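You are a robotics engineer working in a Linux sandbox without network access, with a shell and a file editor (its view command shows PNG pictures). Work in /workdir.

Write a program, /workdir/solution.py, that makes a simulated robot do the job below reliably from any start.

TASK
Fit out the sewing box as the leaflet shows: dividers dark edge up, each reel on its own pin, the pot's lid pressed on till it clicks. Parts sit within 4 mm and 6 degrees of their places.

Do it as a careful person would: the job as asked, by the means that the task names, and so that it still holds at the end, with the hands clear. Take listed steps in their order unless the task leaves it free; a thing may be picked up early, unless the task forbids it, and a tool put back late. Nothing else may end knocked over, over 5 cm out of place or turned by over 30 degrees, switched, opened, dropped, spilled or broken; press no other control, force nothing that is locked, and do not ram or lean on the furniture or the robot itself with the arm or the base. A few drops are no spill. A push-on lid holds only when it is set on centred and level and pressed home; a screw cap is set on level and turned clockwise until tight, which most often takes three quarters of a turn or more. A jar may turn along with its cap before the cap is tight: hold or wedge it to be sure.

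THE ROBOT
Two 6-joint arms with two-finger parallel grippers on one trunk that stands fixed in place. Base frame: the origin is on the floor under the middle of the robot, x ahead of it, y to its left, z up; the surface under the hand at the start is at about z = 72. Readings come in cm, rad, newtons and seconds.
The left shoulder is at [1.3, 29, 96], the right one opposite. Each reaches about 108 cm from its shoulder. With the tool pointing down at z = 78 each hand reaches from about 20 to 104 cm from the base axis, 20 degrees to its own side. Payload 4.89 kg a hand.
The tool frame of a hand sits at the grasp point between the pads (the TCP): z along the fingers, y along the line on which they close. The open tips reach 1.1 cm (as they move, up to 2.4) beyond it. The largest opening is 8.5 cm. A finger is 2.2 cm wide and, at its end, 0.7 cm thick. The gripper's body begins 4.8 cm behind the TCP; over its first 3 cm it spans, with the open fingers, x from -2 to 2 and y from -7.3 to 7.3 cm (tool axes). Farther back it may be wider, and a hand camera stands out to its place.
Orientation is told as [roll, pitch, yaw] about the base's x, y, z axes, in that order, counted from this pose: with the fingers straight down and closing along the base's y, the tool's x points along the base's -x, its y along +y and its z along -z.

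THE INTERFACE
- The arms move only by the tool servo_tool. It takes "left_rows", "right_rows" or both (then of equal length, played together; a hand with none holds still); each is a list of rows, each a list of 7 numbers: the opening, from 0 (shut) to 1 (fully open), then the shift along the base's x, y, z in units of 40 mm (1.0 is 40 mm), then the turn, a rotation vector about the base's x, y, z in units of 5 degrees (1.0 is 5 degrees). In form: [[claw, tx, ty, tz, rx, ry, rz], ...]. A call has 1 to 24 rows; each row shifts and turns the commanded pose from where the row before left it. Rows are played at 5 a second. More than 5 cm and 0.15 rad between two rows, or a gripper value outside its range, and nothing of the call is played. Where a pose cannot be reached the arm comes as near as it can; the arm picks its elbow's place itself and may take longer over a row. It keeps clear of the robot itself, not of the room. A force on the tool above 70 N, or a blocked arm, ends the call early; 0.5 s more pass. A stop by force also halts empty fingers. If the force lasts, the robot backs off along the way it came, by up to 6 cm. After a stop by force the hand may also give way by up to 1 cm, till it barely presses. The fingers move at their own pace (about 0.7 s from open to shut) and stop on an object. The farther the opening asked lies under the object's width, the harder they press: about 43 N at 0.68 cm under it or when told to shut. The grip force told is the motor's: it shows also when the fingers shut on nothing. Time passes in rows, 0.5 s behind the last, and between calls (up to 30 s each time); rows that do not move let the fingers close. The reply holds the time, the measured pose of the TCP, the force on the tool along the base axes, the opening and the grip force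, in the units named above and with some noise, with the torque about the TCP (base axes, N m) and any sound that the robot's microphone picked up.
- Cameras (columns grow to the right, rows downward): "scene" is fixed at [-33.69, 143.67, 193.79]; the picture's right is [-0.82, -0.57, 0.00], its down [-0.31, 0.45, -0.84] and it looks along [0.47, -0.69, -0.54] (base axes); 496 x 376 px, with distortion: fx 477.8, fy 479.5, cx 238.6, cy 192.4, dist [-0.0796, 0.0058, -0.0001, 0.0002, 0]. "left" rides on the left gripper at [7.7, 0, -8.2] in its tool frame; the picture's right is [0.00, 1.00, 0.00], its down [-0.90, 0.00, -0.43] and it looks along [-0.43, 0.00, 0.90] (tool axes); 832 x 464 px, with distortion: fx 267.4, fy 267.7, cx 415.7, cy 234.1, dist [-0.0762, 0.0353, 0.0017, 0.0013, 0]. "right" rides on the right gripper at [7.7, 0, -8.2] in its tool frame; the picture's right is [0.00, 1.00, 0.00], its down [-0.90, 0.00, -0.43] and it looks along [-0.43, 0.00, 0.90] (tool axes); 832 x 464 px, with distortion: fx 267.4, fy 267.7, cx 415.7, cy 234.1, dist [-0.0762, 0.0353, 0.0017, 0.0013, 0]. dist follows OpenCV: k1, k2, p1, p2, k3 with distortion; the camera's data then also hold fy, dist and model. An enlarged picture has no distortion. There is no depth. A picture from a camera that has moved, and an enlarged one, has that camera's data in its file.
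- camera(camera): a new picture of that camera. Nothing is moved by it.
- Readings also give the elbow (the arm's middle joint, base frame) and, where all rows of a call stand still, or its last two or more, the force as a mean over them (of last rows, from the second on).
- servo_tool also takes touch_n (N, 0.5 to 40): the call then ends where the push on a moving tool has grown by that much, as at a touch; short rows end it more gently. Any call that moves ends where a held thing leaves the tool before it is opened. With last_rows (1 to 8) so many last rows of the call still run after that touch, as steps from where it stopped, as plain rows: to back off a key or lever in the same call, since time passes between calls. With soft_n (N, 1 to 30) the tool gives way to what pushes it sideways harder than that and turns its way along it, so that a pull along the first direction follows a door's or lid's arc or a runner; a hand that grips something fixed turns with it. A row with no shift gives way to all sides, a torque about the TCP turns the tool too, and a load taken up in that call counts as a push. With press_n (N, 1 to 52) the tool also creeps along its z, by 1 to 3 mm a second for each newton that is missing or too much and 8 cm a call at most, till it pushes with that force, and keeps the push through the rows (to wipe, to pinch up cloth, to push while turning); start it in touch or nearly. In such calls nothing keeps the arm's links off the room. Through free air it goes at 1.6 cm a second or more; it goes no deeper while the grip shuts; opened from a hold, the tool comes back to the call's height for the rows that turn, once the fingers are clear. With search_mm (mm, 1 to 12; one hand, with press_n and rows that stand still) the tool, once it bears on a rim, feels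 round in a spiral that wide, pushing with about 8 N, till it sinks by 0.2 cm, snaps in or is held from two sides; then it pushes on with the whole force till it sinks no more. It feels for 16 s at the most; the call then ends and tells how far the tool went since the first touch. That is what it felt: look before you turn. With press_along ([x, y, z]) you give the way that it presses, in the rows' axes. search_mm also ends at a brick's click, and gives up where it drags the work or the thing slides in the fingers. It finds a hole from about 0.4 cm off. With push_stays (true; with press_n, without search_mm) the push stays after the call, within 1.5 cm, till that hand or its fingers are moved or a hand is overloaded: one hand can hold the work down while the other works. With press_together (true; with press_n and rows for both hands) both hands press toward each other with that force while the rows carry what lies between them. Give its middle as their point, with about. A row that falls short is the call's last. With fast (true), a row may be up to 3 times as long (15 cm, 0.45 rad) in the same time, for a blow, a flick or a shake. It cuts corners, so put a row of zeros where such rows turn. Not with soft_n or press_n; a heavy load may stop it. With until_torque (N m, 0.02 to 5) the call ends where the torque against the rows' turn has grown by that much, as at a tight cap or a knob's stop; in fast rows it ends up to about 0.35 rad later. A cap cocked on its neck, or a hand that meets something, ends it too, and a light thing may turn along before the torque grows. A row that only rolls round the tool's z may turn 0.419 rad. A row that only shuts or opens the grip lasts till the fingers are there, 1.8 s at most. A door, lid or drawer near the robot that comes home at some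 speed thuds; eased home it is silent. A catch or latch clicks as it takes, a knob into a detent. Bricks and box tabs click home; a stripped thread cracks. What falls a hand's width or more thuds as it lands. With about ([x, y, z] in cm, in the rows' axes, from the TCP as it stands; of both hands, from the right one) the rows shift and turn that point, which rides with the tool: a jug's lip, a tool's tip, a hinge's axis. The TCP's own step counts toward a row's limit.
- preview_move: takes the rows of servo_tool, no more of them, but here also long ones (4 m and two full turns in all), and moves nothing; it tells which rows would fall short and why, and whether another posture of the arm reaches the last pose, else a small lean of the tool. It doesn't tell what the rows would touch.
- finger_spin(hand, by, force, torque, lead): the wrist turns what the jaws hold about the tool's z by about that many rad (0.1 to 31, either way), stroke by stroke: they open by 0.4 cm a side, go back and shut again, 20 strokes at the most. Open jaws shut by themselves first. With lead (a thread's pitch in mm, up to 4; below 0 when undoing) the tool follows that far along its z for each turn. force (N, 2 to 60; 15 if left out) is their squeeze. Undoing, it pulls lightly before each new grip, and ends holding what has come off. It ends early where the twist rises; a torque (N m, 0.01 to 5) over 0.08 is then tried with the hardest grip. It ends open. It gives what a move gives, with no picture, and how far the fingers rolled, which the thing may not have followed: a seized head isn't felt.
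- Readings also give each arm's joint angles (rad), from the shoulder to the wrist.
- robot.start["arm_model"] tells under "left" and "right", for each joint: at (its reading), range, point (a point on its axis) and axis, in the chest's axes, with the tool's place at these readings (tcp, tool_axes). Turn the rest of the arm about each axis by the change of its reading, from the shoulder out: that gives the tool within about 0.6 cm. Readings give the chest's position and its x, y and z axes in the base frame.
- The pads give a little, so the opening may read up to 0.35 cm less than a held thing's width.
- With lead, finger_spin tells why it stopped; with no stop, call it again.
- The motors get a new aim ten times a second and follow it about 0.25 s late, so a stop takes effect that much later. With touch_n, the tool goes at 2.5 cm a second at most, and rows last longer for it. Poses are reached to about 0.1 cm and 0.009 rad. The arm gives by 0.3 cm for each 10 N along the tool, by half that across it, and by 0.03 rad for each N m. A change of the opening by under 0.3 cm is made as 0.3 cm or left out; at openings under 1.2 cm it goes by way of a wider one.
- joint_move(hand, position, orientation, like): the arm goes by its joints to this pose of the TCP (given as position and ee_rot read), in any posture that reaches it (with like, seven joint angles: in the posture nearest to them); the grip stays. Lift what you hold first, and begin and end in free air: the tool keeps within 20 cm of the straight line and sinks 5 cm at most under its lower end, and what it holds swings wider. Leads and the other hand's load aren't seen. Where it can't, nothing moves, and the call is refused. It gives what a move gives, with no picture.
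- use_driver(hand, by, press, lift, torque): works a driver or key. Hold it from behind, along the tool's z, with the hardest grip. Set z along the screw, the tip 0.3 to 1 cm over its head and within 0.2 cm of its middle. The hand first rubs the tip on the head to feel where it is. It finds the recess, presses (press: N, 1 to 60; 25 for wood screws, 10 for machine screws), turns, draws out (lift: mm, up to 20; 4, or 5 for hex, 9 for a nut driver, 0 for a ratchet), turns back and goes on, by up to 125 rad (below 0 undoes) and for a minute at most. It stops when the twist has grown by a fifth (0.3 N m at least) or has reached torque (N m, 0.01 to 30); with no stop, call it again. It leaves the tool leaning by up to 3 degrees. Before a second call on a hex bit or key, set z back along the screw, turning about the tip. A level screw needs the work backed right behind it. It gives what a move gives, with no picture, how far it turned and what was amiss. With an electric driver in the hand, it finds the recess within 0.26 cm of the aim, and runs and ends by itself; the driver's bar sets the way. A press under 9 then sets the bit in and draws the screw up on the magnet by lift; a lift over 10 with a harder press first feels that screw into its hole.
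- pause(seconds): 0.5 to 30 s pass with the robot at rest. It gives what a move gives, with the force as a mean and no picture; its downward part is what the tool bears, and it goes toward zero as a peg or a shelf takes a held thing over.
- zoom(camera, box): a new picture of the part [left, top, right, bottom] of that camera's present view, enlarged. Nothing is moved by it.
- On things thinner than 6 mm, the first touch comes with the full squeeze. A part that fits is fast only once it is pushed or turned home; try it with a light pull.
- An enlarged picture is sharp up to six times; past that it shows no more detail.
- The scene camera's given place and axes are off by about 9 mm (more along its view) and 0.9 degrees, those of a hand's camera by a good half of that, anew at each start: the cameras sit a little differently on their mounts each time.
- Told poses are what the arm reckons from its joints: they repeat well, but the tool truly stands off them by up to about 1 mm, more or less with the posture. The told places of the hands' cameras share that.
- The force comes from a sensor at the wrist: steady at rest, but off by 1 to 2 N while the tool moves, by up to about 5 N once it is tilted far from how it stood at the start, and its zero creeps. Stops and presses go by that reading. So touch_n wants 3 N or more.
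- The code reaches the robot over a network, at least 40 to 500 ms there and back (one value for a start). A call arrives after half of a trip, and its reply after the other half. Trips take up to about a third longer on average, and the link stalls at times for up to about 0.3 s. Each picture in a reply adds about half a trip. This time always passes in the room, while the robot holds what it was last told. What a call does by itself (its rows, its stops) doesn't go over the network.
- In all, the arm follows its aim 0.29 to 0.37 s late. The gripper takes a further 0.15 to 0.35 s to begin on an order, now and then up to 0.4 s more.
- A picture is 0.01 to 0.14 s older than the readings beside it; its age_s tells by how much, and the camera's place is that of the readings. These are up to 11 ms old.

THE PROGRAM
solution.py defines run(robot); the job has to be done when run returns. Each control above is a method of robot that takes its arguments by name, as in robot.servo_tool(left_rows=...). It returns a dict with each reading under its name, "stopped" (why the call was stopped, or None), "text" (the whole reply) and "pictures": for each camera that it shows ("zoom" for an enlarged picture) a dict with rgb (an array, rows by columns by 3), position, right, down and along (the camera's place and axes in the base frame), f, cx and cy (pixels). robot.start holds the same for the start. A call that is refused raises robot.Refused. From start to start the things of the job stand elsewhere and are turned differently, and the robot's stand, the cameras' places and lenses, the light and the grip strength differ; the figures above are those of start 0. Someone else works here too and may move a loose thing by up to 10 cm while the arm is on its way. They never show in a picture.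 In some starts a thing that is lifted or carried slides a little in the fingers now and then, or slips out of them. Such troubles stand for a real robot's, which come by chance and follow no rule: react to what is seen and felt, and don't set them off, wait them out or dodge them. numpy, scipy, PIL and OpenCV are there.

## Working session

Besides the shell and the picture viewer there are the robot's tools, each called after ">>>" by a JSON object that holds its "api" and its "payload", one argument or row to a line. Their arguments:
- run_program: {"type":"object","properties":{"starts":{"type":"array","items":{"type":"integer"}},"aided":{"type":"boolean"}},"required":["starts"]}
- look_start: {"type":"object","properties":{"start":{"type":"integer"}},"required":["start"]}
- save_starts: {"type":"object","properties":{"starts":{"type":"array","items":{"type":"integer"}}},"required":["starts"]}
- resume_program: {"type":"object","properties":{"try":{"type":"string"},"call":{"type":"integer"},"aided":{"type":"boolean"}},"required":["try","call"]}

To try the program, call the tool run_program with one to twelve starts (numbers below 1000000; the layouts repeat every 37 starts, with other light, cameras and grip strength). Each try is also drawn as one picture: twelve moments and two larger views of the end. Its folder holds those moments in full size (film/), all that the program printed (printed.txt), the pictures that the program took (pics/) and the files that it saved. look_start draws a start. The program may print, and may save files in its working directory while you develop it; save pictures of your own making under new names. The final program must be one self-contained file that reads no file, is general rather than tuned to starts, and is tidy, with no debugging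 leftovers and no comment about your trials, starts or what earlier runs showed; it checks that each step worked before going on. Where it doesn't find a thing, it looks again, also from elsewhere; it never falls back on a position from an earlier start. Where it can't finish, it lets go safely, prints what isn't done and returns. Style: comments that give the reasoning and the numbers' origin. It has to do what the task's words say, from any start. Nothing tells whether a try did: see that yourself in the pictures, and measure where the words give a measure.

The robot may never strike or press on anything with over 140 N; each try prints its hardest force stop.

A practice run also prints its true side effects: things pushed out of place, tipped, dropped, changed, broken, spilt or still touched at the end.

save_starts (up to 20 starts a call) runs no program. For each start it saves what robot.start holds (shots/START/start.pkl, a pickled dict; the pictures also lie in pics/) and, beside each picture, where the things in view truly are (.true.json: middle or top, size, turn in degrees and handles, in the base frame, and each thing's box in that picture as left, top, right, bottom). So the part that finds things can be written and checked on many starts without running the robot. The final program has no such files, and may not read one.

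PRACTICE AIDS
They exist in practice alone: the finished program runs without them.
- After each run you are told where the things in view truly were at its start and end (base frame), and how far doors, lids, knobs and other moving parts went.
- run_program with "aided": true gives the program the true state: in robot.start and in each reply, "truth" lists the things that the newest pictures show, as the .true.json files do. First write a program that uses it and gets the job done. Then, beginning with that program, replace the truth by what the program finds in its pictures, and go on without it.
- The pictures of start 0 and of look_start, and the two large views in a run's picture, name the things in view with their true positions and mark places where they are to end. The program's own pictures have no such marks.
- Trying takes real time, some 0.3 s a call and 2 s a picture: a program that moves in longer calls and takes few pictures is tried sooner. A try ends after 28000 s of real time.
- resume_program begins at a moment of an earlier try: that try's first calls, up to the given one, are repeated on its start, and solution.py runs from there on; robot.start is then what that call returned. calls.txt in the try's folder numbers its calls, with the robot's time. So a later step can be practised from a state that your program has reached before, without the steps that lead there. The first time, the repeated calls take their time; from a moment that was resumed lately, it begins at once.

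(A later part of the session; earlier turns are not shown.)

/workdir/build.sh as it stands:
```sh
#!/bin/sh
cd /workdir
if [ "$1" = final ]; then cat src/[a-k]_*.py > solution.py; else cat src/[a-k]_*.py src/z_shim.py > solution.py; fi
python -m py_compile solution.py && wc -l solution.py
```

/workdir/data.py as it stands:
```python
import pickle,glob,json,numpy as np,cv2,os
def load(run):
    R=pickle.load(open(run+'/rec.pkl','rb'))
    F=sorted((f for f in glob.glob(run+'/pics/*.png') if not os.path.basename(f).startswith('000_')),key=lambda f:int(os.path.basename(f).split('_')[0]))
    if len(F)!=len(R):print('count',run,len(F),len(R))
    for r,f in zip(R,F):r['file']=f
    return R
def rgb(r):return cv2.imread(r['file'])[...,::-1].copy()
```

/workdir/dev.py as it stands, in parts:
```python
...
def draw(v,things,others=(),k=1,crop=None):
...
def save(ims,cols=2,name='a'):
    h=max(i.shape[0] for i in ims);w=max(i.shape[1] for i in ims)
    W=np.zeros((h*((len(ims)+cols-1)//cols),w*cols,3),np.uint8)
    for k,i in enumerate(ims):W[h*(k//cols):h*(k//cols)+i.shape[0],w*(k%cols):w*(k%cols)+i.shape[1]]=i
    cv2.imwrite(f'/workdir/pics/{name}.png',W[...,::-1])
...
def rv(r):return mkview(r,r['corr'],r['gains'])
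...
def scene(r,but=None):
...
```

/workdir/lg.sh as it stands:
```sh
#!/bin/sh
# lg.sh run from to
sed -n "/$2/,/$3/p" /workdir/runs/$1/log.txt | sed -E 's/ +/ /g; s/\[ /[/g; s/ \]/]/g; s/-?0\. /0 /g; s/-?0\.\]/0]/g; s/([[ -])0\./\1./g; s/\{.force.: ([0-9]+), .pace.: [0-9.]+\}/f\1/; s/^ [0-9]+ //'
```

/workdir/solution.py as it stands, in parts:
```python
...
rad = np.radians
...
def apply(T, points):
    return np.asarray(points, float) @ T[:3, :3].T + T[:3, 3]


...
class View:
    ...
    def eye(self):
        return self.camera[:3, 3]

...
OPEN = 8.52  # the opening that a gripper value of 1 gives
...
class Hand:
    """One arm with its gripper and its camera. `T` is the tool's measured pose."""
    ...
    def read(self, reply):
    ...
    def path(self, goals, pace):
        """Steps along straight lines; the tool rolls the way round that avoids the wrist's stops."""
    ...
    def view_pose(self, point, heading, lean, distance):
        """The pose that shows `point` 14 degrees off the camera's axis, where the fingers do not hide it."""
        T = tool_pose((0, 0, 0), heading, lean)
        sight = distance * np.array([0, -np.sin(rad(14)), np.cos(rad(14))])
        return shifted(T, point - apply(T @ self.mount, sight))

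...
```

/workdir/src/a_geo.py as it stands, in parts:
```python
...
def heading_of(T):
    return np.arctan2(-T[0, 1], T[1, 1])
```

>>> {"api": "run_program", "payload": {
  "starts": [12,13,14,15,16,17,18,19,20,21,22,23],
  "aided": true
}}

```text
start 12: the program ran to its end; ended at 662 s after 369 calls; force stops 0; side effects: none; picture: runs/012_start12/film.png
truly, at the start (base frame, cm): sewing box middle [76.2, 0.9, 74.7], turned -89.0 degrees; long divider middle [76.8, 26.5, 73.9], turned -90.0 degrees; short divider middle [72.4, 26.5, 73.9], turned -90.0 degrees; long divider middle [85.6, 26.5, 73.9], turned -90.0 degrees; short divider middle [81.2, 26.5, 73.9], turned -90.0 degrees; red cotton reel middle [86.0, -30.5, 74.7], turned -90.0 degrees; orange cotton reel middle [79.5, -18.7, 74.7], turned -90.0 degrees; yellow cotton reel middle [86.0, -36.3, 74.7], turned -90.0 degrees; green cotton reel middle [86.0, -18.7, 74.7], turned -90.0 degrees; blue cotton reel middle [79.5, -24.5, 74.7], turned -90.0 degrees; purple cotton reel middle [86.0, -24.5, 74.7], turned -90.0 degrees; pincushion block middle [72.6, -20.5, 75.3], turned -90.0 degrees; button pot middle [72.6, -29.5, 74.6], turned -90.0 degrees; brass thimble middle [72.4, -36.3, 73.6], turned -90.0 degrees; button pot lid middle [79.3, -33.7, 73.1], turned -90.0 degrees; divider tray middle [79.0, 26.5, 72.8], turned -90.0 degrees
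truly, at the end (base frame, cm): sewing box middle [75.9, 1.2, 74.7], turned -89.0 degrees; long divider middle [78.6, 1.3, 74.4], turned -89.0 degrees; short divider middle [76.0, -2.3, 74.4], turned -178.0 degrees; long divider middle [73.2, 1.2, 74.4], turned -89.0 degrees; short divider middle [75.8, 4.7, 74.4], turned -179.0 degrees; red cotton reel middle [81.2, 8.3, 75.2], turned -90.0 degrees; orange cotton reel middle [81.4, 1.3, 75.2], turned -90.0 degrees; yellow cotton reel middle [81.6, -5.6, 75.2], turned -90.0 degrees; green cotton reel middle [75.8, 8.2, 75.2], turned -90.0 degrees; blue cotton reel middle [76.0, 1.2, 75.2], turned -90.0 degrees; purple cotton reel middle [76.2, -5.8, 75.2], turned -90.0 degrees; pincushion block middle [70.4, 8.1, 75.8], turned -89.0 degrees; button pot middle [70.5, 1.1, 75.1], turned -89.0 degrees; brass thimble middle [70.8, -5.9, 76.5], turned -90.0 degrees; button pot lid middle [70.5, 1.1, 76.9], turned -90.0 degrees; sewing box leaflet middle [105.4, -1.3, 85.3], turned -88.0 degrees

start 13: the program ran to its end; ended at 109 s after 50 calls; force stops 0; side effects: none; picture: runs/012_start13/film.png
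truly, at the start (base frame, cm): sewing box middle [44.9, 51.9, 74.7], turned -44.0 degrees; long divider middle [25.1, 70.1, 73.9], turned -46.0 degrees; short divider middle [22.0, 67.0, 73.9], turned -46.0 degrees; long divider middle [31.4, 76.2, 73.9], turned -46.0 degrees; short divider middle [28.3, 73.2, 73.9], turned -46.0 degrees; red cotton reel middle [71.8, 35.7, 74.7], turned -45.0 degrees; orange cotton reel middle [58.8, 39.5, 74.7], turned -45.0 degrees; yellow cotton reel middle [75.9, 31.6, 74.7], turned -45.0 degrees; green cotton reel middle [63.4, 44.1, 74.7], turned -45.0 degrees; blue cotton reel middle [62.9, 35.4, 74.7], turned -45.0 degrees; purple cotton reel middle [67.5, 40.0, 74.7], turned -45.0 degrees; pincushion block middle [55.2, 33.3, 75.3], turned -45.0 degrees; button pot middle [61.6, 26.9, 74.6], turned -45.0 degrees; brass thimble middle [66.3, 22.0, 73.6], turned -45.0 degrees; button pot lid middle [69.3, 28.7, 73.1], turned -45.0 degrees; divider tray middle [26.7, 71.6, 72.8], turned -46.0 degrees
truly, at the end (base frame, cm): sewing box middle [44.9, 51.9, 74.7], turned -44.0 degrees; long divider middle [23.3, 68.6, 73.3], turned -46.0 degrees; short divider middle [22.0, 67.1, 73.9], turned -46.0 degrees; long divider middle [31.4, 76.2, 73.9], turned -46.0 degrees; short divider middle [28.3, 73.2, 73.9], turned -46.0 degrees; red cotton reel middle [71.8, 35.7, 74.7], turned -45.0 degrees; orange cotton reel middle [58.8, 39.5, 74.7], turned -45.0 degrees; yellow cotton reel middle [75.9, 31.6, 74.7], turned -45.0 degrees; green cotton reel middle [63.4, 44.1, 74.7], turned -45.0 degrees; blue cotton reel middle [62.9, 35.4, 74.7], turned -45.0 degrees; purple cotton reel middle [67.5, 40.0, 74.7], turned -45.0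 degrees; pincushion block middle [55.2, 33.3, 75.3], turned -45.0 degrees; button pot middle [61.6, 26.9, 74.6], turned -45.0 degrees; brass thimble middle [66.3, 22.0, 73.6], turned -45.0 degrees; button pot lid middle [69.3, 28.7, 73.1], turned -45.0 degrees; sewing box leaflet middle [66.4, 70.1, 85.3], turned -42.0 degrees
back long divider: the left arm was stopped: stopped in row 6 (left hand): the held thing left the tool; the commanded pose is now the measured one
back long divider: the left arm did not get to its goal
back long divider: the left arm did not get to its goal
back long divider: the left arm did not get to its goal

start 14: the program ran to its end; ended at 773 s after 365 calls; force stops 0; side effects: none; picture: runs/012_start14/film.png
truly, at the start (base frame, cm): sewing box middle [72.6, 0.6, 74.7], turned -93.0 degrees; long divider middle [71.8, 26.5, 73.9], turned -90.0 degrees; short divider middle [67.4, 26.5, 73.9], turned -90.0 degrees; long divider middle [80.6, 26.5, 73.9], turned -90.0 degrees; short divider middle [76.2, 26.5, 73.9], turned -90.0 degrees; red cotton reel middle [81.0, -30.5, 74.7], turned -90.0 degrees; orange cotton reel middle [74.5, -18.7, 74.7], turned -90.0 degrees; yellow cotton reel middle [81.0, -36.3, 74.7], turned -90.0 degrees; green cotton reel middle [81.0, -18.7, 74.7], turned -90.0 degrees; blue cotton reel middle [74.5, -24.5, 74.7], turned -90.0 degrees; purple cotton reel middle [81.0, -24.5, 74.7], turned -90.0 degrees; pincushion block middle [67.6, -20.5, 75.3], turned -90.0 degrees; button pot middle [67.6, -29.5, 74.6], turned -90.0 degrees; brass thimble middle [67.4, -36.3, 73.6], turned -90.0 degrees; button pot lid middle [74.3, -33.7, 73.1], turned -90.0 degrees; divider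 tray middle [74.0, 26.5, 72.8], turned -90.0 degrees
truly, at the end (base frame, cm): sewing box middle [72.4, 0.9, 74.7], turned -93.0 degrees; long divider middle [75.1, 0.7, 74.4], turned -93.0 degrees; short divider middle [72.5, 4.4, 74.4], turned -3.0 degrees; long divider middle [69.7, 1.1, 74.4], turned -93.0 degrees; short divider middle [72.1, -2.6, 74.4], turned -3.0 degrees; red cotton reel middle [78.2, 7.5, 75.2], turned -82.0 degrees; orange cotton reel middle [77.8, 0.6, 75.2], turned -87.0 degrees; yellow cotton reel middle [77.4, -6.4, 75.2], turned -90.0 degrees; green cotton reel middle [72.8, 7.8, 75.2], turned -90.0 degrees; blue cotton reel middle [72.5, 0.9, 75.2], turned -90.0 degrees; purple cotton reel middle [72.1, -6.1, 75.2], turned -90.0 degrees; pincushion block middle [67.4, 8.1, 75.8], turned -93.0 degrees; button pot middle [66.9, 1.2, 75.1], turned -90.0 degrees; brass thimble middle [66.7, -5.9, 76.5], turned -90.0 degrees; button pot lid middle [66.9, 1.2, 76.9], turned -85.0 degrees; sewing box leaflet middle [103.6, -1.7, 85.3], turned -89.0 degrees

start 15: the program ran to its end; ended at 709 s after 327 calls; force stops 0; side effects: none; picture: runs/012_start15/film.png
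truly, at the start (base frame, cm): sewing box middle [44.5, 51.8, 74.7], turned -44.0 degrees; long divider middle [25.0, 69.5, 73.9], turned -45.0 degrees; short divider middle [21.8, 66.4, 73.9], turned -45.0 degrees; long divider middle [31.2, 75.7, 73.9], turned -45.0 degrees; short divider middle [28.1, 72.6, 73.9], turned -45.0 degrees; red cotton reel middle [71.8, 35.7, 74.7], turned -45.0 degrees; orange cotton reel middle [58.8, 39.5, 74.7], turned -45.0 degrees; yellow cotton reel middle [75.9, 31.6, 74.7], turned -45.0 degrees; green cotton reel middle [63.4, 44.1, 74.7], turned -45.0 degrees; blue cotton reel middle [62.9, 35.4, 74.7], turned -45.0 degrees; purple cotton reel middle [67.5, 40.0, 74.7], turned -45.0 degrees; pincushion block middle [55.2, 33.3, 75.3], turned -45.0 degrees; button pot middle [61.6, 26.9, 74.6], turned -45.0 degrees; brass thimble middle [66.3, 22.0, 73.6], turned -45.0 degrees; button pot lid middle [69.3, 28.7, 73.1], turned -45.0 degrees; divider tray middle [26.5, 71.1, 72.8], turned -45.0 degrees
truly, at the end (base frame, cm): sewing box middle [44.1, 51.8, 74.7], turned -44.0 degrees; long divider middle [46.0, 53.8, 74.4], turned -44.0 degrees; short divider middle [46.6, 49.4, 74.4], turned -134.0 degrees; long divider middle [42.2, 49.9, 74.4], turned -44.0 degrees; short divider middle [41.6, 54.2, 74.4], turned -134.0 degrees; red cotton reel middle [42.8, 60.6, 75.2], turned -45.0 degrees; orange cotton reel middle [47.9, 55.8, 75.2], turned -45.0 degrees; yellow cotton reel middle [52.9, 50.9, 75.2], turned -44.0 degrees; green cotton reel middle [39.1, 56.8, 75.2], turned -45.0 degrees; blue cotton reel middle [44.2, 51.9, 75.2], turned -45.0 degrees; purple cotton reel middle [49.2, 47.0, 75.2], turned -45.0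 degrees; pincushion block middle [35.4, 52.8, 75.8], turned -44.0 degrees; button pot middle [61.6, 26.9, 74.6], turned -45.0 degrees; brass thimble middle [66.3, 22.0, 73.6], turned -45.0 degrees; button pot lid middle [69.3, 28.7, 73.1], turned -45.0 degrees; sewing box leaflet middle [64.4, 70.9, 85.3], turned -45.0 degrees
button pot: it is no longer where it was
button pot: it is no longer where it was
button pot: it is no longer where it was
button pot: it is no longer where it was

start 16: the program ran to its end; ended at 759 s after 373 calls; force stops 0; side effects: none; picture: runs/012_start16/film.png
truly, at the start (base frame, cm): sewing box middle [67.0, -10.5, 74.7], turned -90.0 degrees; long divider middle [66.8, 16.5, 73.9], turned -90.0 degrees; short divider middle [62.4, 16.5, 73.9], turned -90.0 degrees; long divider middle [75.6, 16.5, 73.9], turned -90.0 degrees; short divider middle [71.2, 16.5, 73.9], turned -90.0 degrees; red cotton reel middle [76.0, -40.5, 74.7], turned -90.0 degrees; orange cotton reel middle [69.5, -28.7, 74.7], turned -90.0 degrees; yellow cotton reel middle [76.0, -46.3, 74.7], turned -90.0 degrees; green cotton reel middle [76.0, -28.7, 74.7], turned -90.0 degrees; blue cotton reel middle [69.5, -34.5, 74.7], turned -90.0 degrees; purple cotton reel middle [76.0, -34.5, 74.7], turned -90.0 degrees; pincushion block middle [62.6, -30.5, 75.3], turned -90.0 degrees; button pot middle [62.6, -39.5, 74.6], turned -90.0 degrees; brass thimble middle [62.4, -46.3, 73.6], turned -90.0 degrees; button pot lid middle [69.3, -43.7, 73.1], turned -90.0 degrees; divider tray middle [69.0, 16.5, 72.8], turned -90.0 degrees
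truly, at the end (base frame, cm): sewing box middle [66.7, -10.2, 74.7], turned -90.0 degrees; long divider middle [69.4, -10.2, 74.4], turned -90.0 degrees; short divider middle [66.7, -6.7, 74.4], turned -180.0 degrees; long divider middle [64.1, -10.2, 74.4], turned -90.0 degrees; short divider middle [66.8, -13.7, 74.4], turned -180.0 degrees; red cotton reel middle [72.2, -3.2, 75.2], turned -90.0 degrees; orange cotton reel middle [72.1, -10.2, 75.2], turned -90.0 degrees; yellow cotton reel middle [72.2, -17.2, 75.2], turned -90.0 degrees; green cotton reel middle [66.8, -3.2, 75.2], turned -90.0 degrees; blue cotton reel middle [66.8, -10.2, 75.2], turned -89.0 degrees; purple cotton reel middle [66.8, -17.2, 75.2], turned -90.0 degrees; pincushion block middle [61.3, -3.3, 75.8], turned -90.0 degrees; button pot middle [61.3, -10.1, 75.1], turned -87.0 degrees; brass thimble middle [61.4, -17.3, 76.5], turned -90.0 degrees; button pot lid middle [61.3, -10.1, 76.9], turned -90.0 degrees; sewing box leaflet middle [95.7, -8.7, 85.3], turned -87.0 degrees

start 17: the program ran to its end; ended at 767 s after 366 calls; force stops 0; side effects: none; picture: runs/012_start17/film.png
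truly, at the start (base frame, cm): sewing box middle [77.0, -5.5, 74.7], turned -90.0 degrees; long divider middle [76.8, 21.5, 73.9], turned -90.0 degrees; short divider middle [72.4, 21.5, 73.9], turned -90.0 degrees; long divider middle [85.6, 21.5, 73.9], turned -90.0 degrees; short divider middle [81.2, 21.5, 73.9], turned -90.0 degrees; red cotton reel middle [86.0, -35.5, 74.7], turned -90.0 degrees; orange cotton reel middle [79.5, -23.7, 74.7], turned -90.0 degrees; yellow cotton reel middle [86.0, -41.3, 74.7], turned -90.0 degrees; green cotton reel middle [86.0, -23.7, 74.7], turned -90.0 degrees; blue cotton reel middle [79.5, -29.5, 74.7], turned -90.0 degrees; purple cotton reel middle [86.0, -29.5, 74.7], turned -90.0 degrees; pincushion block middle [72.6, -25.5, 75.3], turned -90.0 degrees; button pot middle [72.6, -34.5, 74.6], turned -90.0 degrees; brass thimble middle [72.4, -41.3, 73.6], turned -90.0 degrees; button pot lid middle [79.3, -38.7, 73.1], turned -90.0 degrees; notions tray middle [79.0, -32.5, 72.8], turned -90.0 degrees
truly, at the end (base frame, cm): sewing box middle [76.8, -5.2, 74.7], turned -90.0 degrees; long divider middle [79.5, -5.2, 74.4], turned -90.0 degrees; short divider middle [76.8, -8.7, 74.4], turned -180.0 degrees; long divider middle [74.1, -5.2, 74.4], turned -90.0 degrees; short divider middle [76.8, -1.7, 74.4], turned -180.0 degrees; red cotton reel middle [82.2, 1.8, 75.2], turned -90.0 degrees; orange cotton reel middle [82.3, -5.2, 75.2], turned -91.0 degrees; yellow cotton reel middle [82.3, -12.2, 75.2], turned -90.0 degrees; green cotton reel middle [76.9, 1.8, 75.2], turned -90.0 degrees; blue cotton reel middle [76.9, -5.3, 75.2], turned -90.0 degrees; purple cotton reel middle [76.9, -12.2, 75.2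], turned -90.0 degrees; pincushion block middle [71.4, 1.7, 75.8], turned -90.0 degrees; button pot middle [71.5, -5.2, 75.1], turned -89.0 degrees; brass thimble middle [71.5, -12.3, 76.5], turned -90.0 degrees; button pot lid middle [71.5, -5.2, 76.9], turned -90.0 degrees; sewing box leaflet middle [106.0, -5.5, 85.3], turned -91.0 degrees

start 18: the program ran to its end; ended at 292 s after 155 calls; force stops 0; side effects: none; picture: runs/012_start18/film.png
truly, at the start (base frame, cm): sewing box middle [50.6, -44.2, 74.7], turned -135.0 degrees; long divider middle [69.5, -25.0, 73.9], turned -135.0 degrees; short divider middle [66.4, -21.8, 73.9], turned -135.0 degrees; long divider middle [75.7, -31.2, 73.9], turned -135.0 degrees; short divider middle [72.6, -28.1, 73.9], turned -135.0 degrees; red cotton reel middle [35.7, -71.8, 74.7], turned -135.0 degrees; orange cotton reel middle [39.5, -58.8, 74.7], turned -135.0 degrees; yellow cotton reel middle [31.6, -75.9, 74.7], turned -135.0 degrees; green cotton reel middle [44.1, -63.4, 74.7], turned -135.0 degrees; blue cotton reel middle [35.4, -62.9, 74.7], turned -135.0 degrees; purple cotton reel middle [40.0, -67.5, 74.7], turned -135.0 degrees; pincushion block middle [33.3, -55.2, 75.3], turned -135.0 degrees; button pot middle [26.9, -61.6, 74.6], turned -135.0 degrees; brass thimble middle [22.0, -66.3, 73.6], turned -135.0 degrees; button pot lid middle [28.7, -69.3, 73.1], turned -135.0 degrees; notions tray middle [32.9, -64.7, 72.8], turned -135.0 degrees
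truly, at the end (base frame, cm): sewing box middle [50.5, -43.9, 74.7], turned -135.0 degrees; long divider middle [52.4, -45.8, 74.4], turned -135.0 degrees; short divider middle [52.9, -41.4, 74.4], turned 135.0 degrees; long divider middle [48.6, -41.9, 74.4], turned -135.0 degrees; short divider middle [48.0, -46.3, 74.4], turned 135.0 degrees; red cotton reel middle [35.7, -71.8, 74.7], turned -135.0 degrees; orange cotton reel middle [39.5, -58.8, 74.7], turned -135.0 degrees; yellow cotton reel middle [31.6, -75.9, 74.7], turned -135.0 degrees; green cotton reel middle [44.1, -63.4, 74.7], turned -135.0 degrees; blue cotton reel middle [35.4, -62.9, 74.7], turned -135.0 degrees; purple cotton reel middle [40.0, -67.5, 74.7], turned -135.0 degrees; pincushion block middle [33.3, -55.2, 75.3], turned -135.0 degrees; button pot middle [26.9, -61.6, 74.6], turned -135.0 degrees; brass thimble middle [22.0, -66.3, 73.6], turned -135.0 degrees; button pot lid middle [28.7, -69.3, 73.1], turned -135.0 degrees; sewing box leaflet middle [74.1, -65.1, 85.3], turned -135.0 degrees
red reel: the right arm did not get to its goal
red reel: the right arm did not get to its goal
red reel: the right arm did not get to its goal
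red reel: the right arm did not get to its goal

start 19: the program ran to its end; ended at 772 s after 371 calls; force stops 0; side effects: none; picture: runs/012_start19/film.png
truly, at the start (base frame, cm): sewing box middle [72.0, -5.5, 74.7], turned -90.0 degrees; long divider middle [72.5, 22.0, 73.9], turned -91.0 degrees; short divider middle [68.1, 22.1, 73.9], turned -91.0 degrees; long divider middle [81.3, 21.8, 73.9], turned -91.0 degrees; short divider middle [76.9, 21.9, 73.9], turned -91.0 degrees; red cotton reel middle [81.0, -35.5, 74.7], turned -90.0 degrees; orange cotton reel middle [74.5, -23.7, 74.7], turned -90.0 degrees; yellow cotton reel middle [81.0, -41.3, 74.7], turned -90.0 degrees; green cotton reel middle [81.0, -23.7, 74.7], turned -90.0 degrees; blue cotton reel middle [74.5, -29.5, 74.7], turned -90.0 degrees; purple cotton reel middle [81.0, -29.5, 74.7], turned -90.0 degrees; pincushion block middle [67.6, -25.5, 75.3], turned -90.0 degrees; button pot middle [67.6, -34.5, 74.6], turned -90.0 degrees; brass thimble middle [67.4, -41.3, 73.6], turned -90.0 degrees; button pot lid middle [74.3, -38.7, 73.1], turned -90.0 degrees; notions tray middle [74.0, -32.5, 72.8], turned -90.0 degrees
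truly, at the end (base frame, cm): sewing box middle [71.8, -5.2, 74.7], turned -90.0 degrees; long divider middle [74.4, -5.2, 74.4], turned -90.0 degrees; short divider middle [71.7, -8.7, 74.4], turned -180.0 degrees; long divider middle [69.0, -5.2, 74.4], turned -90.0 degrees; short divider middle [71.7, -1.7, 74.4], turned -180.0 degrees; red cotton reel middle [77.2, 1.8, 75.2], turned -90.0 degrees; orange cotton reel middle [77.2, -5.2, 75.2], turned -90.0 degrees; yellow cotton reel middle [77.2, -12.2, 75.2], turned -90.0 degrees; green cotton reel middle [71.8, 1.8, 75.2], turned -90.0 degrees; blue cotton reel middle [71.8, -5.2, 75.2], turned -90.0 degrees; purple cotton reel middle [71.9, -12.2, 75.2], turned -90.0 degrees; pincushion block middle [66.4, 1.8, 75.8], turned -90.0 degrees; button pot middle [66.5, -5.2, 75.1], turned -89.0 degrees; brass thimble middle [66.4, -12.2, 76.5], turned -90.0 degrees; button pot lid middle [66.5, -5.2, 76.9], turned -90.0 degrees; sewing box leaflet middle [101.0, -7.4, 85.3], turned -94.0 degrees

start 20: the program ran to its end; ended at 781 s after 384 calls; force stops 0; side effects: none; picture: runs/012_start20/film.png
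truly, at the start (base frame, cm): sewing box middle [72.6, -10.4, 74.7], turned -92.0 degrees; long divider middle [71.8, 16.5, 73.9], turned -90.0 degrees; short divider middle [67.4, 16.5, 73.9], turned -90.0 degrees; long divider middle [80.6, 16.5, 73.9], turned -90.0 degrees; short divider middle [76.2, 16.5, 73.9], turned -90.0 degrees; red cotton reel middle [81.0, -40.5, 74.7], turned -90.0 degrees; orange cotton reel middle [74.5, -28.7, 74.7], turned -90.0 degrees; yellow cotton reel middle [81.0, -46.3, 74.7], turned -90.0 degrees; green cotton reel middle [81.0, -28.7, 74.7], turned -90.0 degrees; blue cotton reel middle [74.5, -34.5, 74.7], turned -90.0 degrees; purple cotton reel middle [81.0, -34.5, 74.7], turned -90.0 degrees; pincushion block middle [67.6, -30.5, 75.3], turned -90.0 degrees; button pot middle [67.6, -39.5, 74.6], turned -90.0 degrees; brass thimble middle [67.4, -46.3, 73.6], turned -90.0 degrees; button pot lid middle [74.3, -43.7, 73.1], turned -90.0 degrees; divider tray middle [74.0, 16.5, 72.8], turned -90.0 degrees
truly, at the end (base frame, cm): sewing box middle [72.3, -10.1, 74.7], turned -92.0 degrees; long divider middle [75.0, -10.1, 74.4], turned -92.0 degrees; short divider middle [72.2, -13.6, 74.4], turned -1.0 degrees; long divider middle [69.6, -9.9, 74.4], turned -92.0 degrees; short divider middle [72.4, -6.5, 74.4], turned -2.0 degrees; red cotton reel middle [78.0, -3.2, 75.2], turned -90.0 degrees; orange cotton reel middle [77.7, -10.2, 75.2], turned -89.0 degrees; yellow cotton reel middle [77.6, -17.2, 75.2], turned -90.0 degrees; green cotton reel middle [72.6, -3.0, 75.2], turned -91.0 degrees; blue cotton reel middle [72.4, -10.1, 75.2], turned -80.0 degrees; purple cotton reel middle [72.2, -17.0, 75.2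], turned -90.0 degrees; pincushion block middle [67.2, -2.9, 75.8], turned -92.0 degrees; button pot middle [67.0, -9.8, 75.1], turned -89.0 degrees; brass thimble middle [66.8, -16.9, 76.5], turned -90.0 degrees; button pot lid middle [67.0, -9.8, 76.9], turned -91.0 degrees; sewing box leaflet middle [102.1, -9.1, 85.3], turned -88.0 degrees
pincushion: the right arm was stopped: stopped in row 7 (right hand): the held thing left the tool; the commanded pose is now the measured one

start 21: the program ran to its end; ended at 726 s after 400 calls; force stops 0; side effects: none; picture: runs/012_start21/film.png
truly, at the start (base frame, cm): sewing box middle [55.3, -47.8, 74.7], turned -137.0 degrees; long divider middle [73.0, -28.5, 73.9], turned -135.0 degrees; short divider middle [69.9, -25.4, 73.9], turned -135.0 degrees; long divider middle [79.3, -34.7, 73.9], turned -135.0 degrees; short divider middle [76.2, -31.6, 73.9], turned -135.0 degrees; red cotton reel middle [39.2, -75.3, 74.7], turned -135.0 degrees; orange cotton reel middle [43.0, -62.4, 74.7], turned -135.0 degrees; yellow cotton reel middle [35.1, -79.4, 74.7], turned -135.0 degrees; green cotton reel middle [47.6, -67.0, 74.7], turned -135.0 degrees; blue cotton reel middle [38.9, -66.5, 74.7], turned -135.0 degrees; purple cotton reel middle [43.5, -71.1, 74.7], turned -135.0 degrees; pincushion block middle [36.8, -58.8, 75.3], turned -135.0 degrees; button pot middle [30.5, -65.1, 74.6], turned -135.0 degrees; brass thimble middle [25.5, -69.8, 73.6], turned -135.0 degrees; button pot lid middle [32.2, -72.8, 73.1], turned -135.0 degrees; notions tray middle [36.4, -68.2, 72.8], turned -135.0 degrees
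truly, at the end (base frame, cm): sewing box middle [55.4, -47.4, 74.7], turned -137.0 degrees; long divider middle [57.3, -49.3, 74.4], turned -137.0 degrees; short divider middle [58.0, -45.0, 74.4], turned -47.0 degrees; long divider middle [53.6, -45.4, 74.4], turned -137.0 degrees; short divider middle [52.8, -49.8, 74.4], turned -47.0 degrees; red cotton reel middle [64.3, -46.6, 75.2], turned -135.0 degrees; orange cotton reel middle [59.2, -51.4, 75.2], turned -135.0 degrees; yellow cotton reel middle [54.0, -56.2, 75.2], turned -135.0 degrees; green cotton reel middle [60.6, -42.7, 75.2], turned -135.0 degrees; blue cotton reel middle [55.5, -47.4, 75.2], turned -135.0 degrees; purple cotton reel middle [50.3, -52.2, 75.2], turned -135.0 degrees; pincushion block middle [56.9, -38.7, 75.8], turned -137.0 degrees; button pot middle [51.8, -43.4, 75.1], turned -137.0 degrees; brass thimble middle [46.6, -48.2, 76.5], turned -135.0 degrees; button pot lid middle [51.8, -43.4, 76.9], turned -134.0 degrees; sewing box leaflet middle [76.7, -68.8, 85.3], turned -137.0 degrees

start 22: the program ran to its end; ended at 848 s after 372 calls; force stops 0; side effects: none; picture: runs/012_start22/film.png
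truly, at the start (base frame, cm): sewing box middle [77.0, -10.5, 74.7], turned -90.0 degrees; long divider middle [76.8, 16.5, 73.9], turned -90.0 degrees; short divider middle [72.4, 16.5, 73.9], turned -90.0 degrees; long divider middle [85.6, 16.5, 73.9], turned -90.0 degrees; short divider middle [81.2, 16.5, 73.9], turned -90.0 degrees; red cotton reel middle [86.0, -40.5, 74.7], turned -90.0 degrees; orange cotton reel middle [79.5, -28.7, 74.7], turned -90.0 degrees; yellow cotton reel middle [86.0, -46.3, 74.7], turned -90.0 degrees; green cotton reel middle [86.0, -28.7, 74.7], turned -90.0 degrees; blue cotton reel middle [79.5, -34.5, 74.7], turned -90.0 degrees; purple cotton reel middle [86.0, -34.5, 74.7], turned -90.0 degrees; pincushion block middle [72.6, -30.5, 75.3], turned -90.0 degrees; button pot middle [72.6, -39.5, 74.6], turned -90.0 degrees; brass thimble middle [72.4, -46.3, 73.6], turned -90.0 degrees; button pot lid middle [79.3, -43.7, 73.1], turned -90.0 degrees; notions tray middle [79.0, -37.5, 72.8], turned -90.0 degrees
truly, at the end (base frame, cm): sewing box middle [76.7, -10.2, 74.7], turned -90.0 degrees; long divider middle [79.4, -10.2, 74.4], turned -90.0 degrees; short divider middle [76.7, -6.7, 74.4], turned 0.0 degrees; long divider middle [74.0, -10.2, 74.4], turned -90.0 degrees; short divider middle [76.7, -13.7, 74.4], turned 180.0 degrees; red cotton reel middle [82.2, -3.2, 75.2], turned -90.0 degrees; orange cotton reel middle [82.2, -10.2, 75.2], turned -90.0 degrees; yellow cotton reel middle [82.2, -17.2, 75.2], turned -90.0 degrees; green cotton reel middle [76.8, -3.3, 75.2], turned -90.0 degrees; blue cotton reel middle [76.8, -10.2, 75.2], turned -90.0 degrees; purple cotton reel middle [76.8, -17.2,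 75.2], turned -90.0 degrees; pincushion block middle [71.4, -3.3, 75.8], turned -90.0 degrees; button pot middle [71.5, -10.3, 75.1], turned -89.0 degrees; brass thimble middle [71.4, -17.2, 76.5], turned -90.0 degrees; button pot lid middle [71.5, -10.3, 76.9], turned -90.0 degrees; sewing box leaflet middle [105.7, -9.2, 85.3], turned -89.0 degrees
purple reel: it is no longer where it was

start 23: the program ran to its end; ended at 773 s after 381 calls; force stops 0; side effects: none; picture: runs/012_start23/film.png
truly, at the start (base frame, cm): sewing box middle [67.0, -5.5, 74.7], turned -90.0 degrees; long divider middle [66.8, 21.5, 73.9], turned -90.0 degrees; short divider middle [62.4, 21.5, 73.9], turned -90.0 degrees; long divider middle [75.6, 21.5, 73.9], turned -90.0 degrees; short divider middle [71.2, 21.5, 73.9], turned -90.0 degrees; red cotton reel middle [76.0, -35.5, 74.7], turned -90.0 degrees; orange cotton reel middle [69.5, -23.7, 74.7], turned -90.0 degrees; yellow cotton reel middle [76.0, -41.3, 74.7], turned -90.0 degrees; green cotton reel middle [76.0, -23.7, 74.7], turned -90.0 degrees; blue cotton reel middle [69.5, -29.5, 74.7], turned -90.0 degrees; purple cotton reel middle [76.0, -29.5, 74.7], turned -90.0 degrees; pincushion block middle [62.6, -25.5, 75.3], turned -90.0 degrees; button pot middle [62.6, -34.5, 74.6], turned -90.0 degrees; brass thimble middle [62.4, -41.3, 73.6], turned -90.0 degrees; button pot lid middle [69.3, -38.7, 73.1], turned -90.0 degrees; divider tray middle [69.0, 21.5, 72.8], turned -90.0 degrees
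truly, at the end (base frame, cm): sewing box middle [66.7, -5.1, 74.7], turned -90.0 degrees; long divider middle [69.4, -5.1, 74.4], turned -90.0 degrees; short divider middle [66.7, -8.6, 74.4], turned -180.0 degrees; long divider middle [64.0, -5.1, 74.4], turned -90.0 degrees; short divider middle [66.7, -1.7, 74.4], turned 0.0 degrees; red cotton reel middle [72.2, 1.9, 75.2], turned -90.0 degrees; orange cotton reel middle [72.2, -5.1, 75.2], turned -90.0 degrees; yellow cotton reel middle [72.2, -12.1, 75.2], turned -81.0 degrees; green cotton reel middle [66.8, 1.8, 75.2], turned -88.0 degrees; blue cotton reel middle [66.8, -5.2, 75.2], turned -90.0 degrees; purple cotton reel middle [66.8, -12.1, 75.2], turned -90.0 degrees; pincushion block middle [61.3, 1.9, 75.8], turned -90.0 degrees; button pot middle [61.4, -5.1, 75.1], turned -91.0 degrees; brass thimble middle [61.4, -12.1, 76.5], turned -90.0 degrees; button pot lid middle [61.4, -5.1, 76.9], turned -90.0 degrees; sewing box leaflet middle [96.5, -4.9, 85.3], turned -85.0 degrees
green reel: it is no longer where it was
```

```bash
cd /workdir; cat > sm.sh <<'E'
#!/bin/sh
for r in /workdir/runs/$1*; do echo ${r##*_} $(grep -E "fit_part|line_up|wiggle|recover" $r/log.txt | awk '/fit_part/{printf " %s",substr($4,1,3)} /line_up/{printf "|"} /wiggle/{printf "~"} /recover/{printf "R"}' | tr ' ' '\n' | grep -vE '^...\|$'); done
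grep -H '!' /workdir/runs/$1*/log.txt | grep -v 'heard: snap' | sed -E 's/ +/ /g; s/.*runs.[0-9]+_//; s/.log.txt//' | cut -c1-160
E
chmod +x sm.sh; ./sm.sh 012
```

```text
start12
start13 bac|RRRR
start14
start15 butRRRR
start16 lef|~
start17
start18 redRRRR
start19 lef|~
start20 rig|~ pin|R|
start21 fro|| lid||
start22 purR|
start23 lef|~ greR|
start13: 73 c28 ! STOP stopped in row 6 (left hand): the held thing left the tool; the commanded pose is now the measured one
start13: 73 c28 ! TROUBLE the left arm was stopped: stopped in row 6 (left hand): the held thing left the tool; the commanded pose is now the measured one
start13: 85 c34 ! TROUBLE the left arm did not get to its goal
start13: 94 c40 ! TROUBLE the left arm did not get to its goal
start13: 102 c46 ! TROUBLE the left arm did not get to its goal
start15: 624 c286 ! TROUBLE it is no longer where it was
start15: 651 c299 ! TROUBLE it is no longer where it was
start15: 676 c311 ! TROUBLE it is no longer where it was
start15: 699 c323 ! TROUBLE it is no longer where it was
start18: 265 c133 ! TROUBLE the right arm did not get to its goal
start18: 273 c139 ! TROUBLE the right arm did not get to its goal
start18: 280 c145 ! TROUBLE the right arm did not get to its goal
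start18: 286 c151 ! TROUBLE the right arm did not get to its goal
start20: 579 c281 ! STOP stopped in row 7 (right hand): the held thing left the tool; the commanded pose is now the measured one
start20: 579 c281 ! TROUBLE the right arm was stopped: stopped in row 7 (right hand): the held thing left the tool; the commanded pose is now the measured one
start22: 583 c251 ! TROUBLE it is no longer where it was
start23: 447 c210 ! TROUBLE it is no longer where it was
```

```bash
cd /workdir && ls runs/012_start13 runs/012_start13/film; sed -n 26,36p runs/012_start13/calls.txt | cut -c1-260; ./lg.sh 012_start13 "jaws" "TROUBLE the left arm did" | head -20 | cut -c1-150; ./lg.sh 012_start18 "fit_part red" "TROUBLE" | head; ./lg.sh 012_start15 "fit_part button" "TROUBLE" | head -14;  ./lg.sh 012_start20 "fit_part pin" "lower" | cut -c1-150| head -24
```

```text
runs/012_start13:
calls.txt
film
film.png
log.txt
pics
printed.txt
rec.pkl
solution.py

runs/012_start13/film:
00_0s.png
01_10s.png
02_25s.png
03_31s.png
04_36s.png
05_60s.png
06_67s.png
07_81s.png
08_86s.png
09_92s.png
10_105s.png
11_109s.png
26 69.1 s servo_tool
27 70.9 s servo_tool
28 72.8 s servo_tool
29 74.6 s servo_tool
30 76.0 s servo_tool
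31 81.4 s servo_tool
32 81.7 s zoom
33 83.9 s servo_tool
34 85.1 s servo_tool
35 86.5 s servo_tool
36 87.8 s servo_tool
c26 jaws (-.09999999999999998,) F[-.1 .1 .4] M[.01 -.01 -.01] op .48 [-26.96 -3.52 -.5][-.2 .1 -2.]
c27 line_up back long divider
c28 ! STOP stopped in row 6 (left hand): the held thing left the tool; the commanded pose is now the measured one
c28 ! TROUBLE the left arm was stopped: stopped in row 6 (left hand): the held thing left the tool; the commanded pose is now the measured one
c28 recover back long divider
c29 jaws (0.55,) F[-.1 -.1 .9] M[-.02 0 -.01] op .59 z 11.50
c30 survey
c32 look 11 survey
c34 ! TROUBLE the left arm did not get to its goal
c35 jaws (9.06,) F[-.5 .5 0] M[-.07 -.06 -.07] op 8.51 z 21.31
c36 survey
c38 look 12 survey
c40 ! TROUBLE the left arm did not get to its goal
c41 jaws (9.06,) F[-.7 .1 .4] M[-.02 -.09 -.04] op 8.51 z 21.89
c42 survey
c44 look 13 survey
c46 ! TROUBLE the left arm did not get to its goal
c47 jaws (9.06,) F[-.7 .4 .4] M[-.07 -.11 -.02] op 8.51 z 22.23
c50 look 14 work
c50 cpu 18.988861082
c129 fit_part red reel
c129 survey
c131 look 37 survey
c133 ! TROUBLE the right arm did not get to its goal
c281 fit_part button pot
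c281 take button pot
c281 plan left [0 0 5.17][180 0 180]
c283 look 74 recheck
c283 track part .63 [.05 .01 .03][0 0 0]
c284 settle F[-.2 .3 -.1] M[-.07 -.02 .02] op 5.51 z 9.96
c285 feel False f5 F[.1 .2 .6] M[-.03 0 .05] op 5.51 z 5.68
c286 look 75 recheck
c286 track part .31 [-.05 0 .08][0 0 0]
c286 ! TROUBLE it is no longer where it was
c273 fit_part pincushion
c273 take pincushion
c273 plan right [0 0 4.8][180 0 180]
c275 look 74 recheck
c275 track part .99 [.01 0 -.05][0 0 .1]
c276 settle F[1.4 -.2 -.1] M[.01 .22 -.02] op 7.44 z 10.05
c277 feel False f5 F[1.5 -.4 -.3] M[.03 .2 -.02] op 7.44 z 5.26
c278 look 75 recheck
c278 track part .79 [.02 .04 -.03][0 0 -.1]
c279 jaws (5.6000000000000005,) F[1.2 -.2 .4] M[.03 .19 0] op 6.20 [1.29 -27.58 -.52][-.4 .3 2.3]
c280 line_up pincushion
c281 ! STOP stopped in row 7 (right hand): the held thing left the tool; the commanded pose is now the measured one
c281 ! TROUBLE the right arm was stopped: stopped in row 7 (right hand): the held thing left the tool; the commanded pose is now the measured one
c281 recover pincushion
c282 jaws (6.16,) F[1.7 -1.2 -.2] M[.16 .22 -.02] op 6.20 z 12.74
c283 survey
c285 look 76 survey
c287 look 77 survey
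c287 locate pincushion .88[68.6 -29.6 72.5] .61[68.7 -29.7 72.]
c287 locate button pot .80[67.6 -39.5 72.5] .54[67.8 -39.8 72.]
c287 take pincushion
c287 plan right [0 0 4.8][180 0 180]
c289 look 78 recheck
c289 track part .99 [.02 .02 -.06][0 0 0]
```

```bash
cd /workdir && python - <<'E'
from dev import *
R=load('runs/012_start13');R2=load('runs/012_start15')
print([(i,r['tag']) for i,r in enumerate(R)])
ii=[i for i,r in enumerate(R2) if r['part']=='button pot' and r['tag']=='recheck'][:2]
save([rv(R[11]).raw[::-1,::-1],rv(R[10]).raw[::-1,::-1]]+[draw(rv(R2[i]),scene(R2[i])) for i in ii])
for run,i in(('012_start13',11),('012_start18',-2)):
    r=load('runs/'+run)[i];print(r['tag'],r['T'][:3,3],np.degrees(heading_of(r['T'])))
E
```

```text
[(0, 'find_box'), (1, 'find_box'), (2, 'calibrate'), (3, 'calibrate'), (4, 'calibrate'), (5, 'calibrate'), (6, 'calibrate'), (7, 'survey'), (8, 'survey'), (9, 'recheck'), (10, 'recheck'), (11, 'survey'), (12, 'survey'), (13, 'survey'), (14, 'work')]
survey [28.847 69.402 94.742] 45.55643041814053
survey [ 24.609 -56.549  94.494] -45.08861723042405
```

View /workdir/pics/a.png

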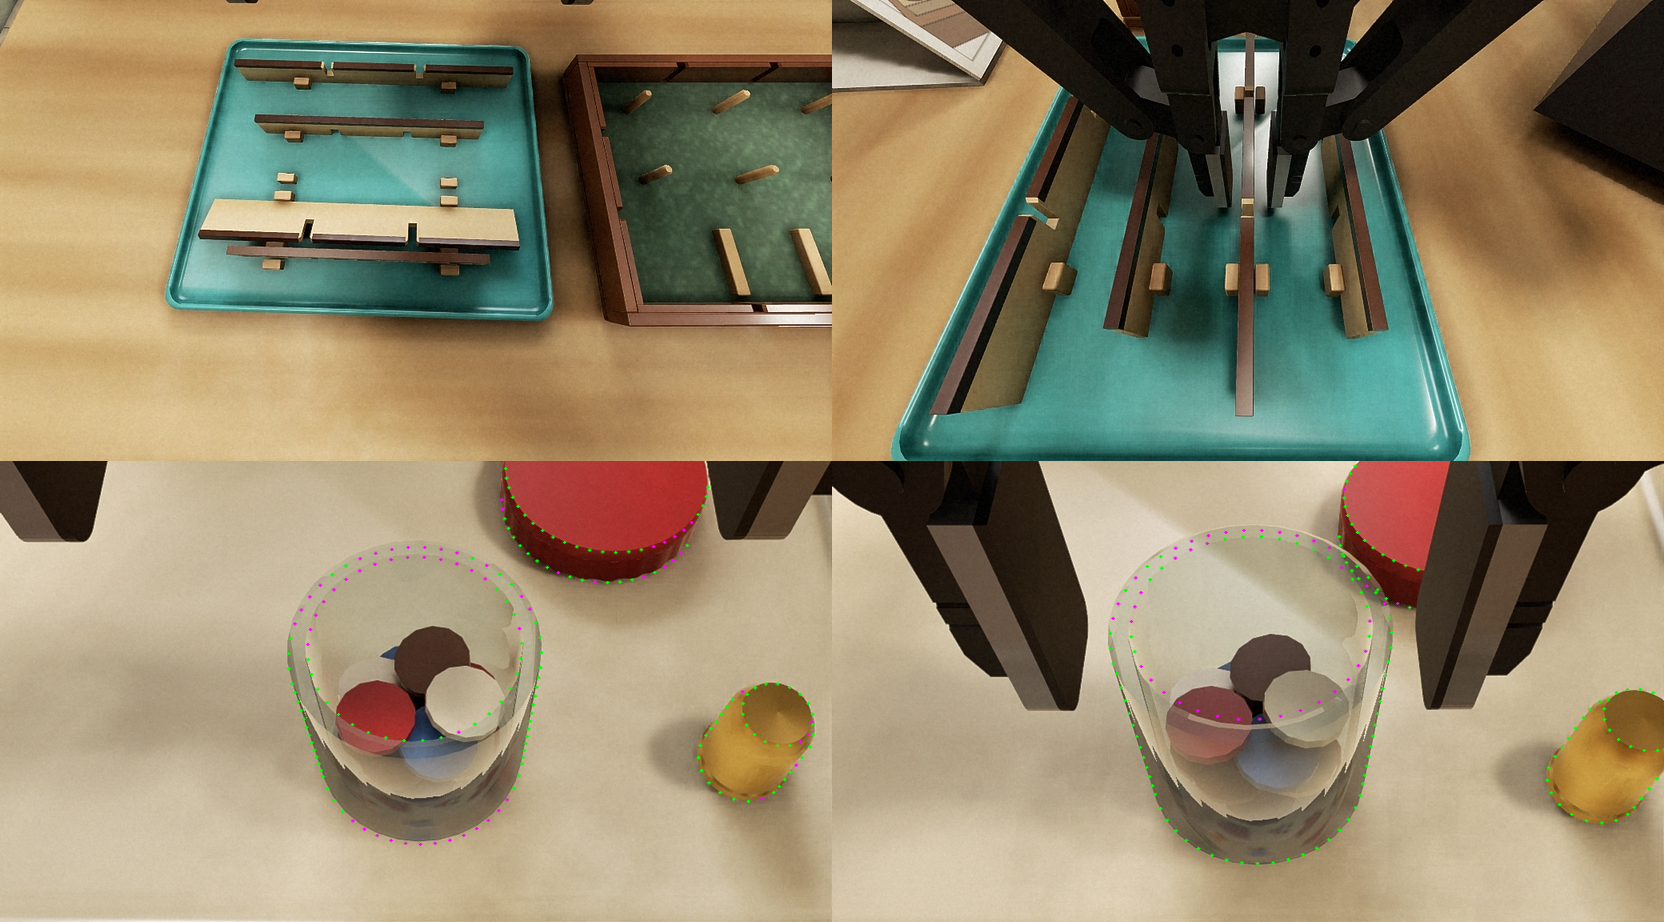

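```bash
cd /workdir && ./build.sh final && cat >> solution.py <<'E'

def run(robot):
    np.set_printoptions(precision=2, suppress=True)
    h = Hand.__new__(Hand); h.robot, h.name, h.sounds, h.asked = robot, 'left', [], OPEN
    print(robot.start.keys())
    r = robot.pause(seconds=.5); h.read(r); print(r['left_joint angles'])
    h.base, h.length, h.offset = np.array([1.3, 29, 96]), 25, 0
    h.mount = np.eye(4); h.mount[:3] = np.array([[0, 1, 0], [-.9, 0, -.43], [-.43, 0, .9], [7.7, 0, -8.2]]).T
    p = apply(h.T @ h.mount, 30.8 * np.array([0, -np.sin(rad(14)), np.cos(rad(14))]))
    g = h.view_pose(p, heading_of(h.T), rad(25), 30.8); print(g[:3, 3])
    rows = [[float(x) for x in (1, *(s / 4), *(np.degrees(t) / 5))] for s, t in h.path([g], 3)]
    r = robot.preview_move(left_rows=rows); print({k: v for k, v in r.items() if k != 'pictures'})
    print(robot.servo_tool(left_rows=rows)['text'])
E
python - <<'E'
import pickle,numpy as np
s=pickle.load(open('/workdir/shots/13/start.pkl','rb'));print(s['arm_model']['left']);print(s['arm_model']['right']['range'])
E
```

```text
1300 solution.py
{'at': [-0.74648, -0.54123, 0.00017, 2.29895, 1.75999, 1.57097, -0.74787], 'range': [[-2.96706, 2.96706], [-1.65806, 1.95477], [0.0, 0.0], [0.03491, 2.86234], [-1.15192, 4.76475], [-2.96706, 2.96706], [-3.05433, 3.05433]], 'point': [[6.0, 42.0, 0.0], [15.37, 31.87, 0.0], [15.37, 31.87, 0.0], [-9.6, 26.62, 36.43], [18.68, 52.77, 29.14], [27.3, 43.45, 29.14], [34.66, 50.26, 19.16]], 'axis': [[0.0, 0.0, -1.0], [-0.6791, 0.7341, 0.0], [0.0, 0.0, 0.0], [-0.6791, 0.7341, 0.0], [0.6791, -0.7341, 0.0], [0.7341, 0.6791, 0.0022], [-0.0016, -0.0016, 1.0]], 'slides': [False, False, False, False, False, False, False], 'tcp': [34.68, 50.28, 4.96], 'tool_axes': [[-1.0, 0.0013, -0.0016], [0.0013, 1.0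, 0.0016], [0.0016, 0.0016, -1.0]]}
[[-2.96706, 2.96706], [-1.65806, 1.95477], [0.0, 0.0], [0.03491, 2.86234], [-1.15192, 4.76475], [-2.96706, 2.96706], [-3.05433, 3.05433]]
```

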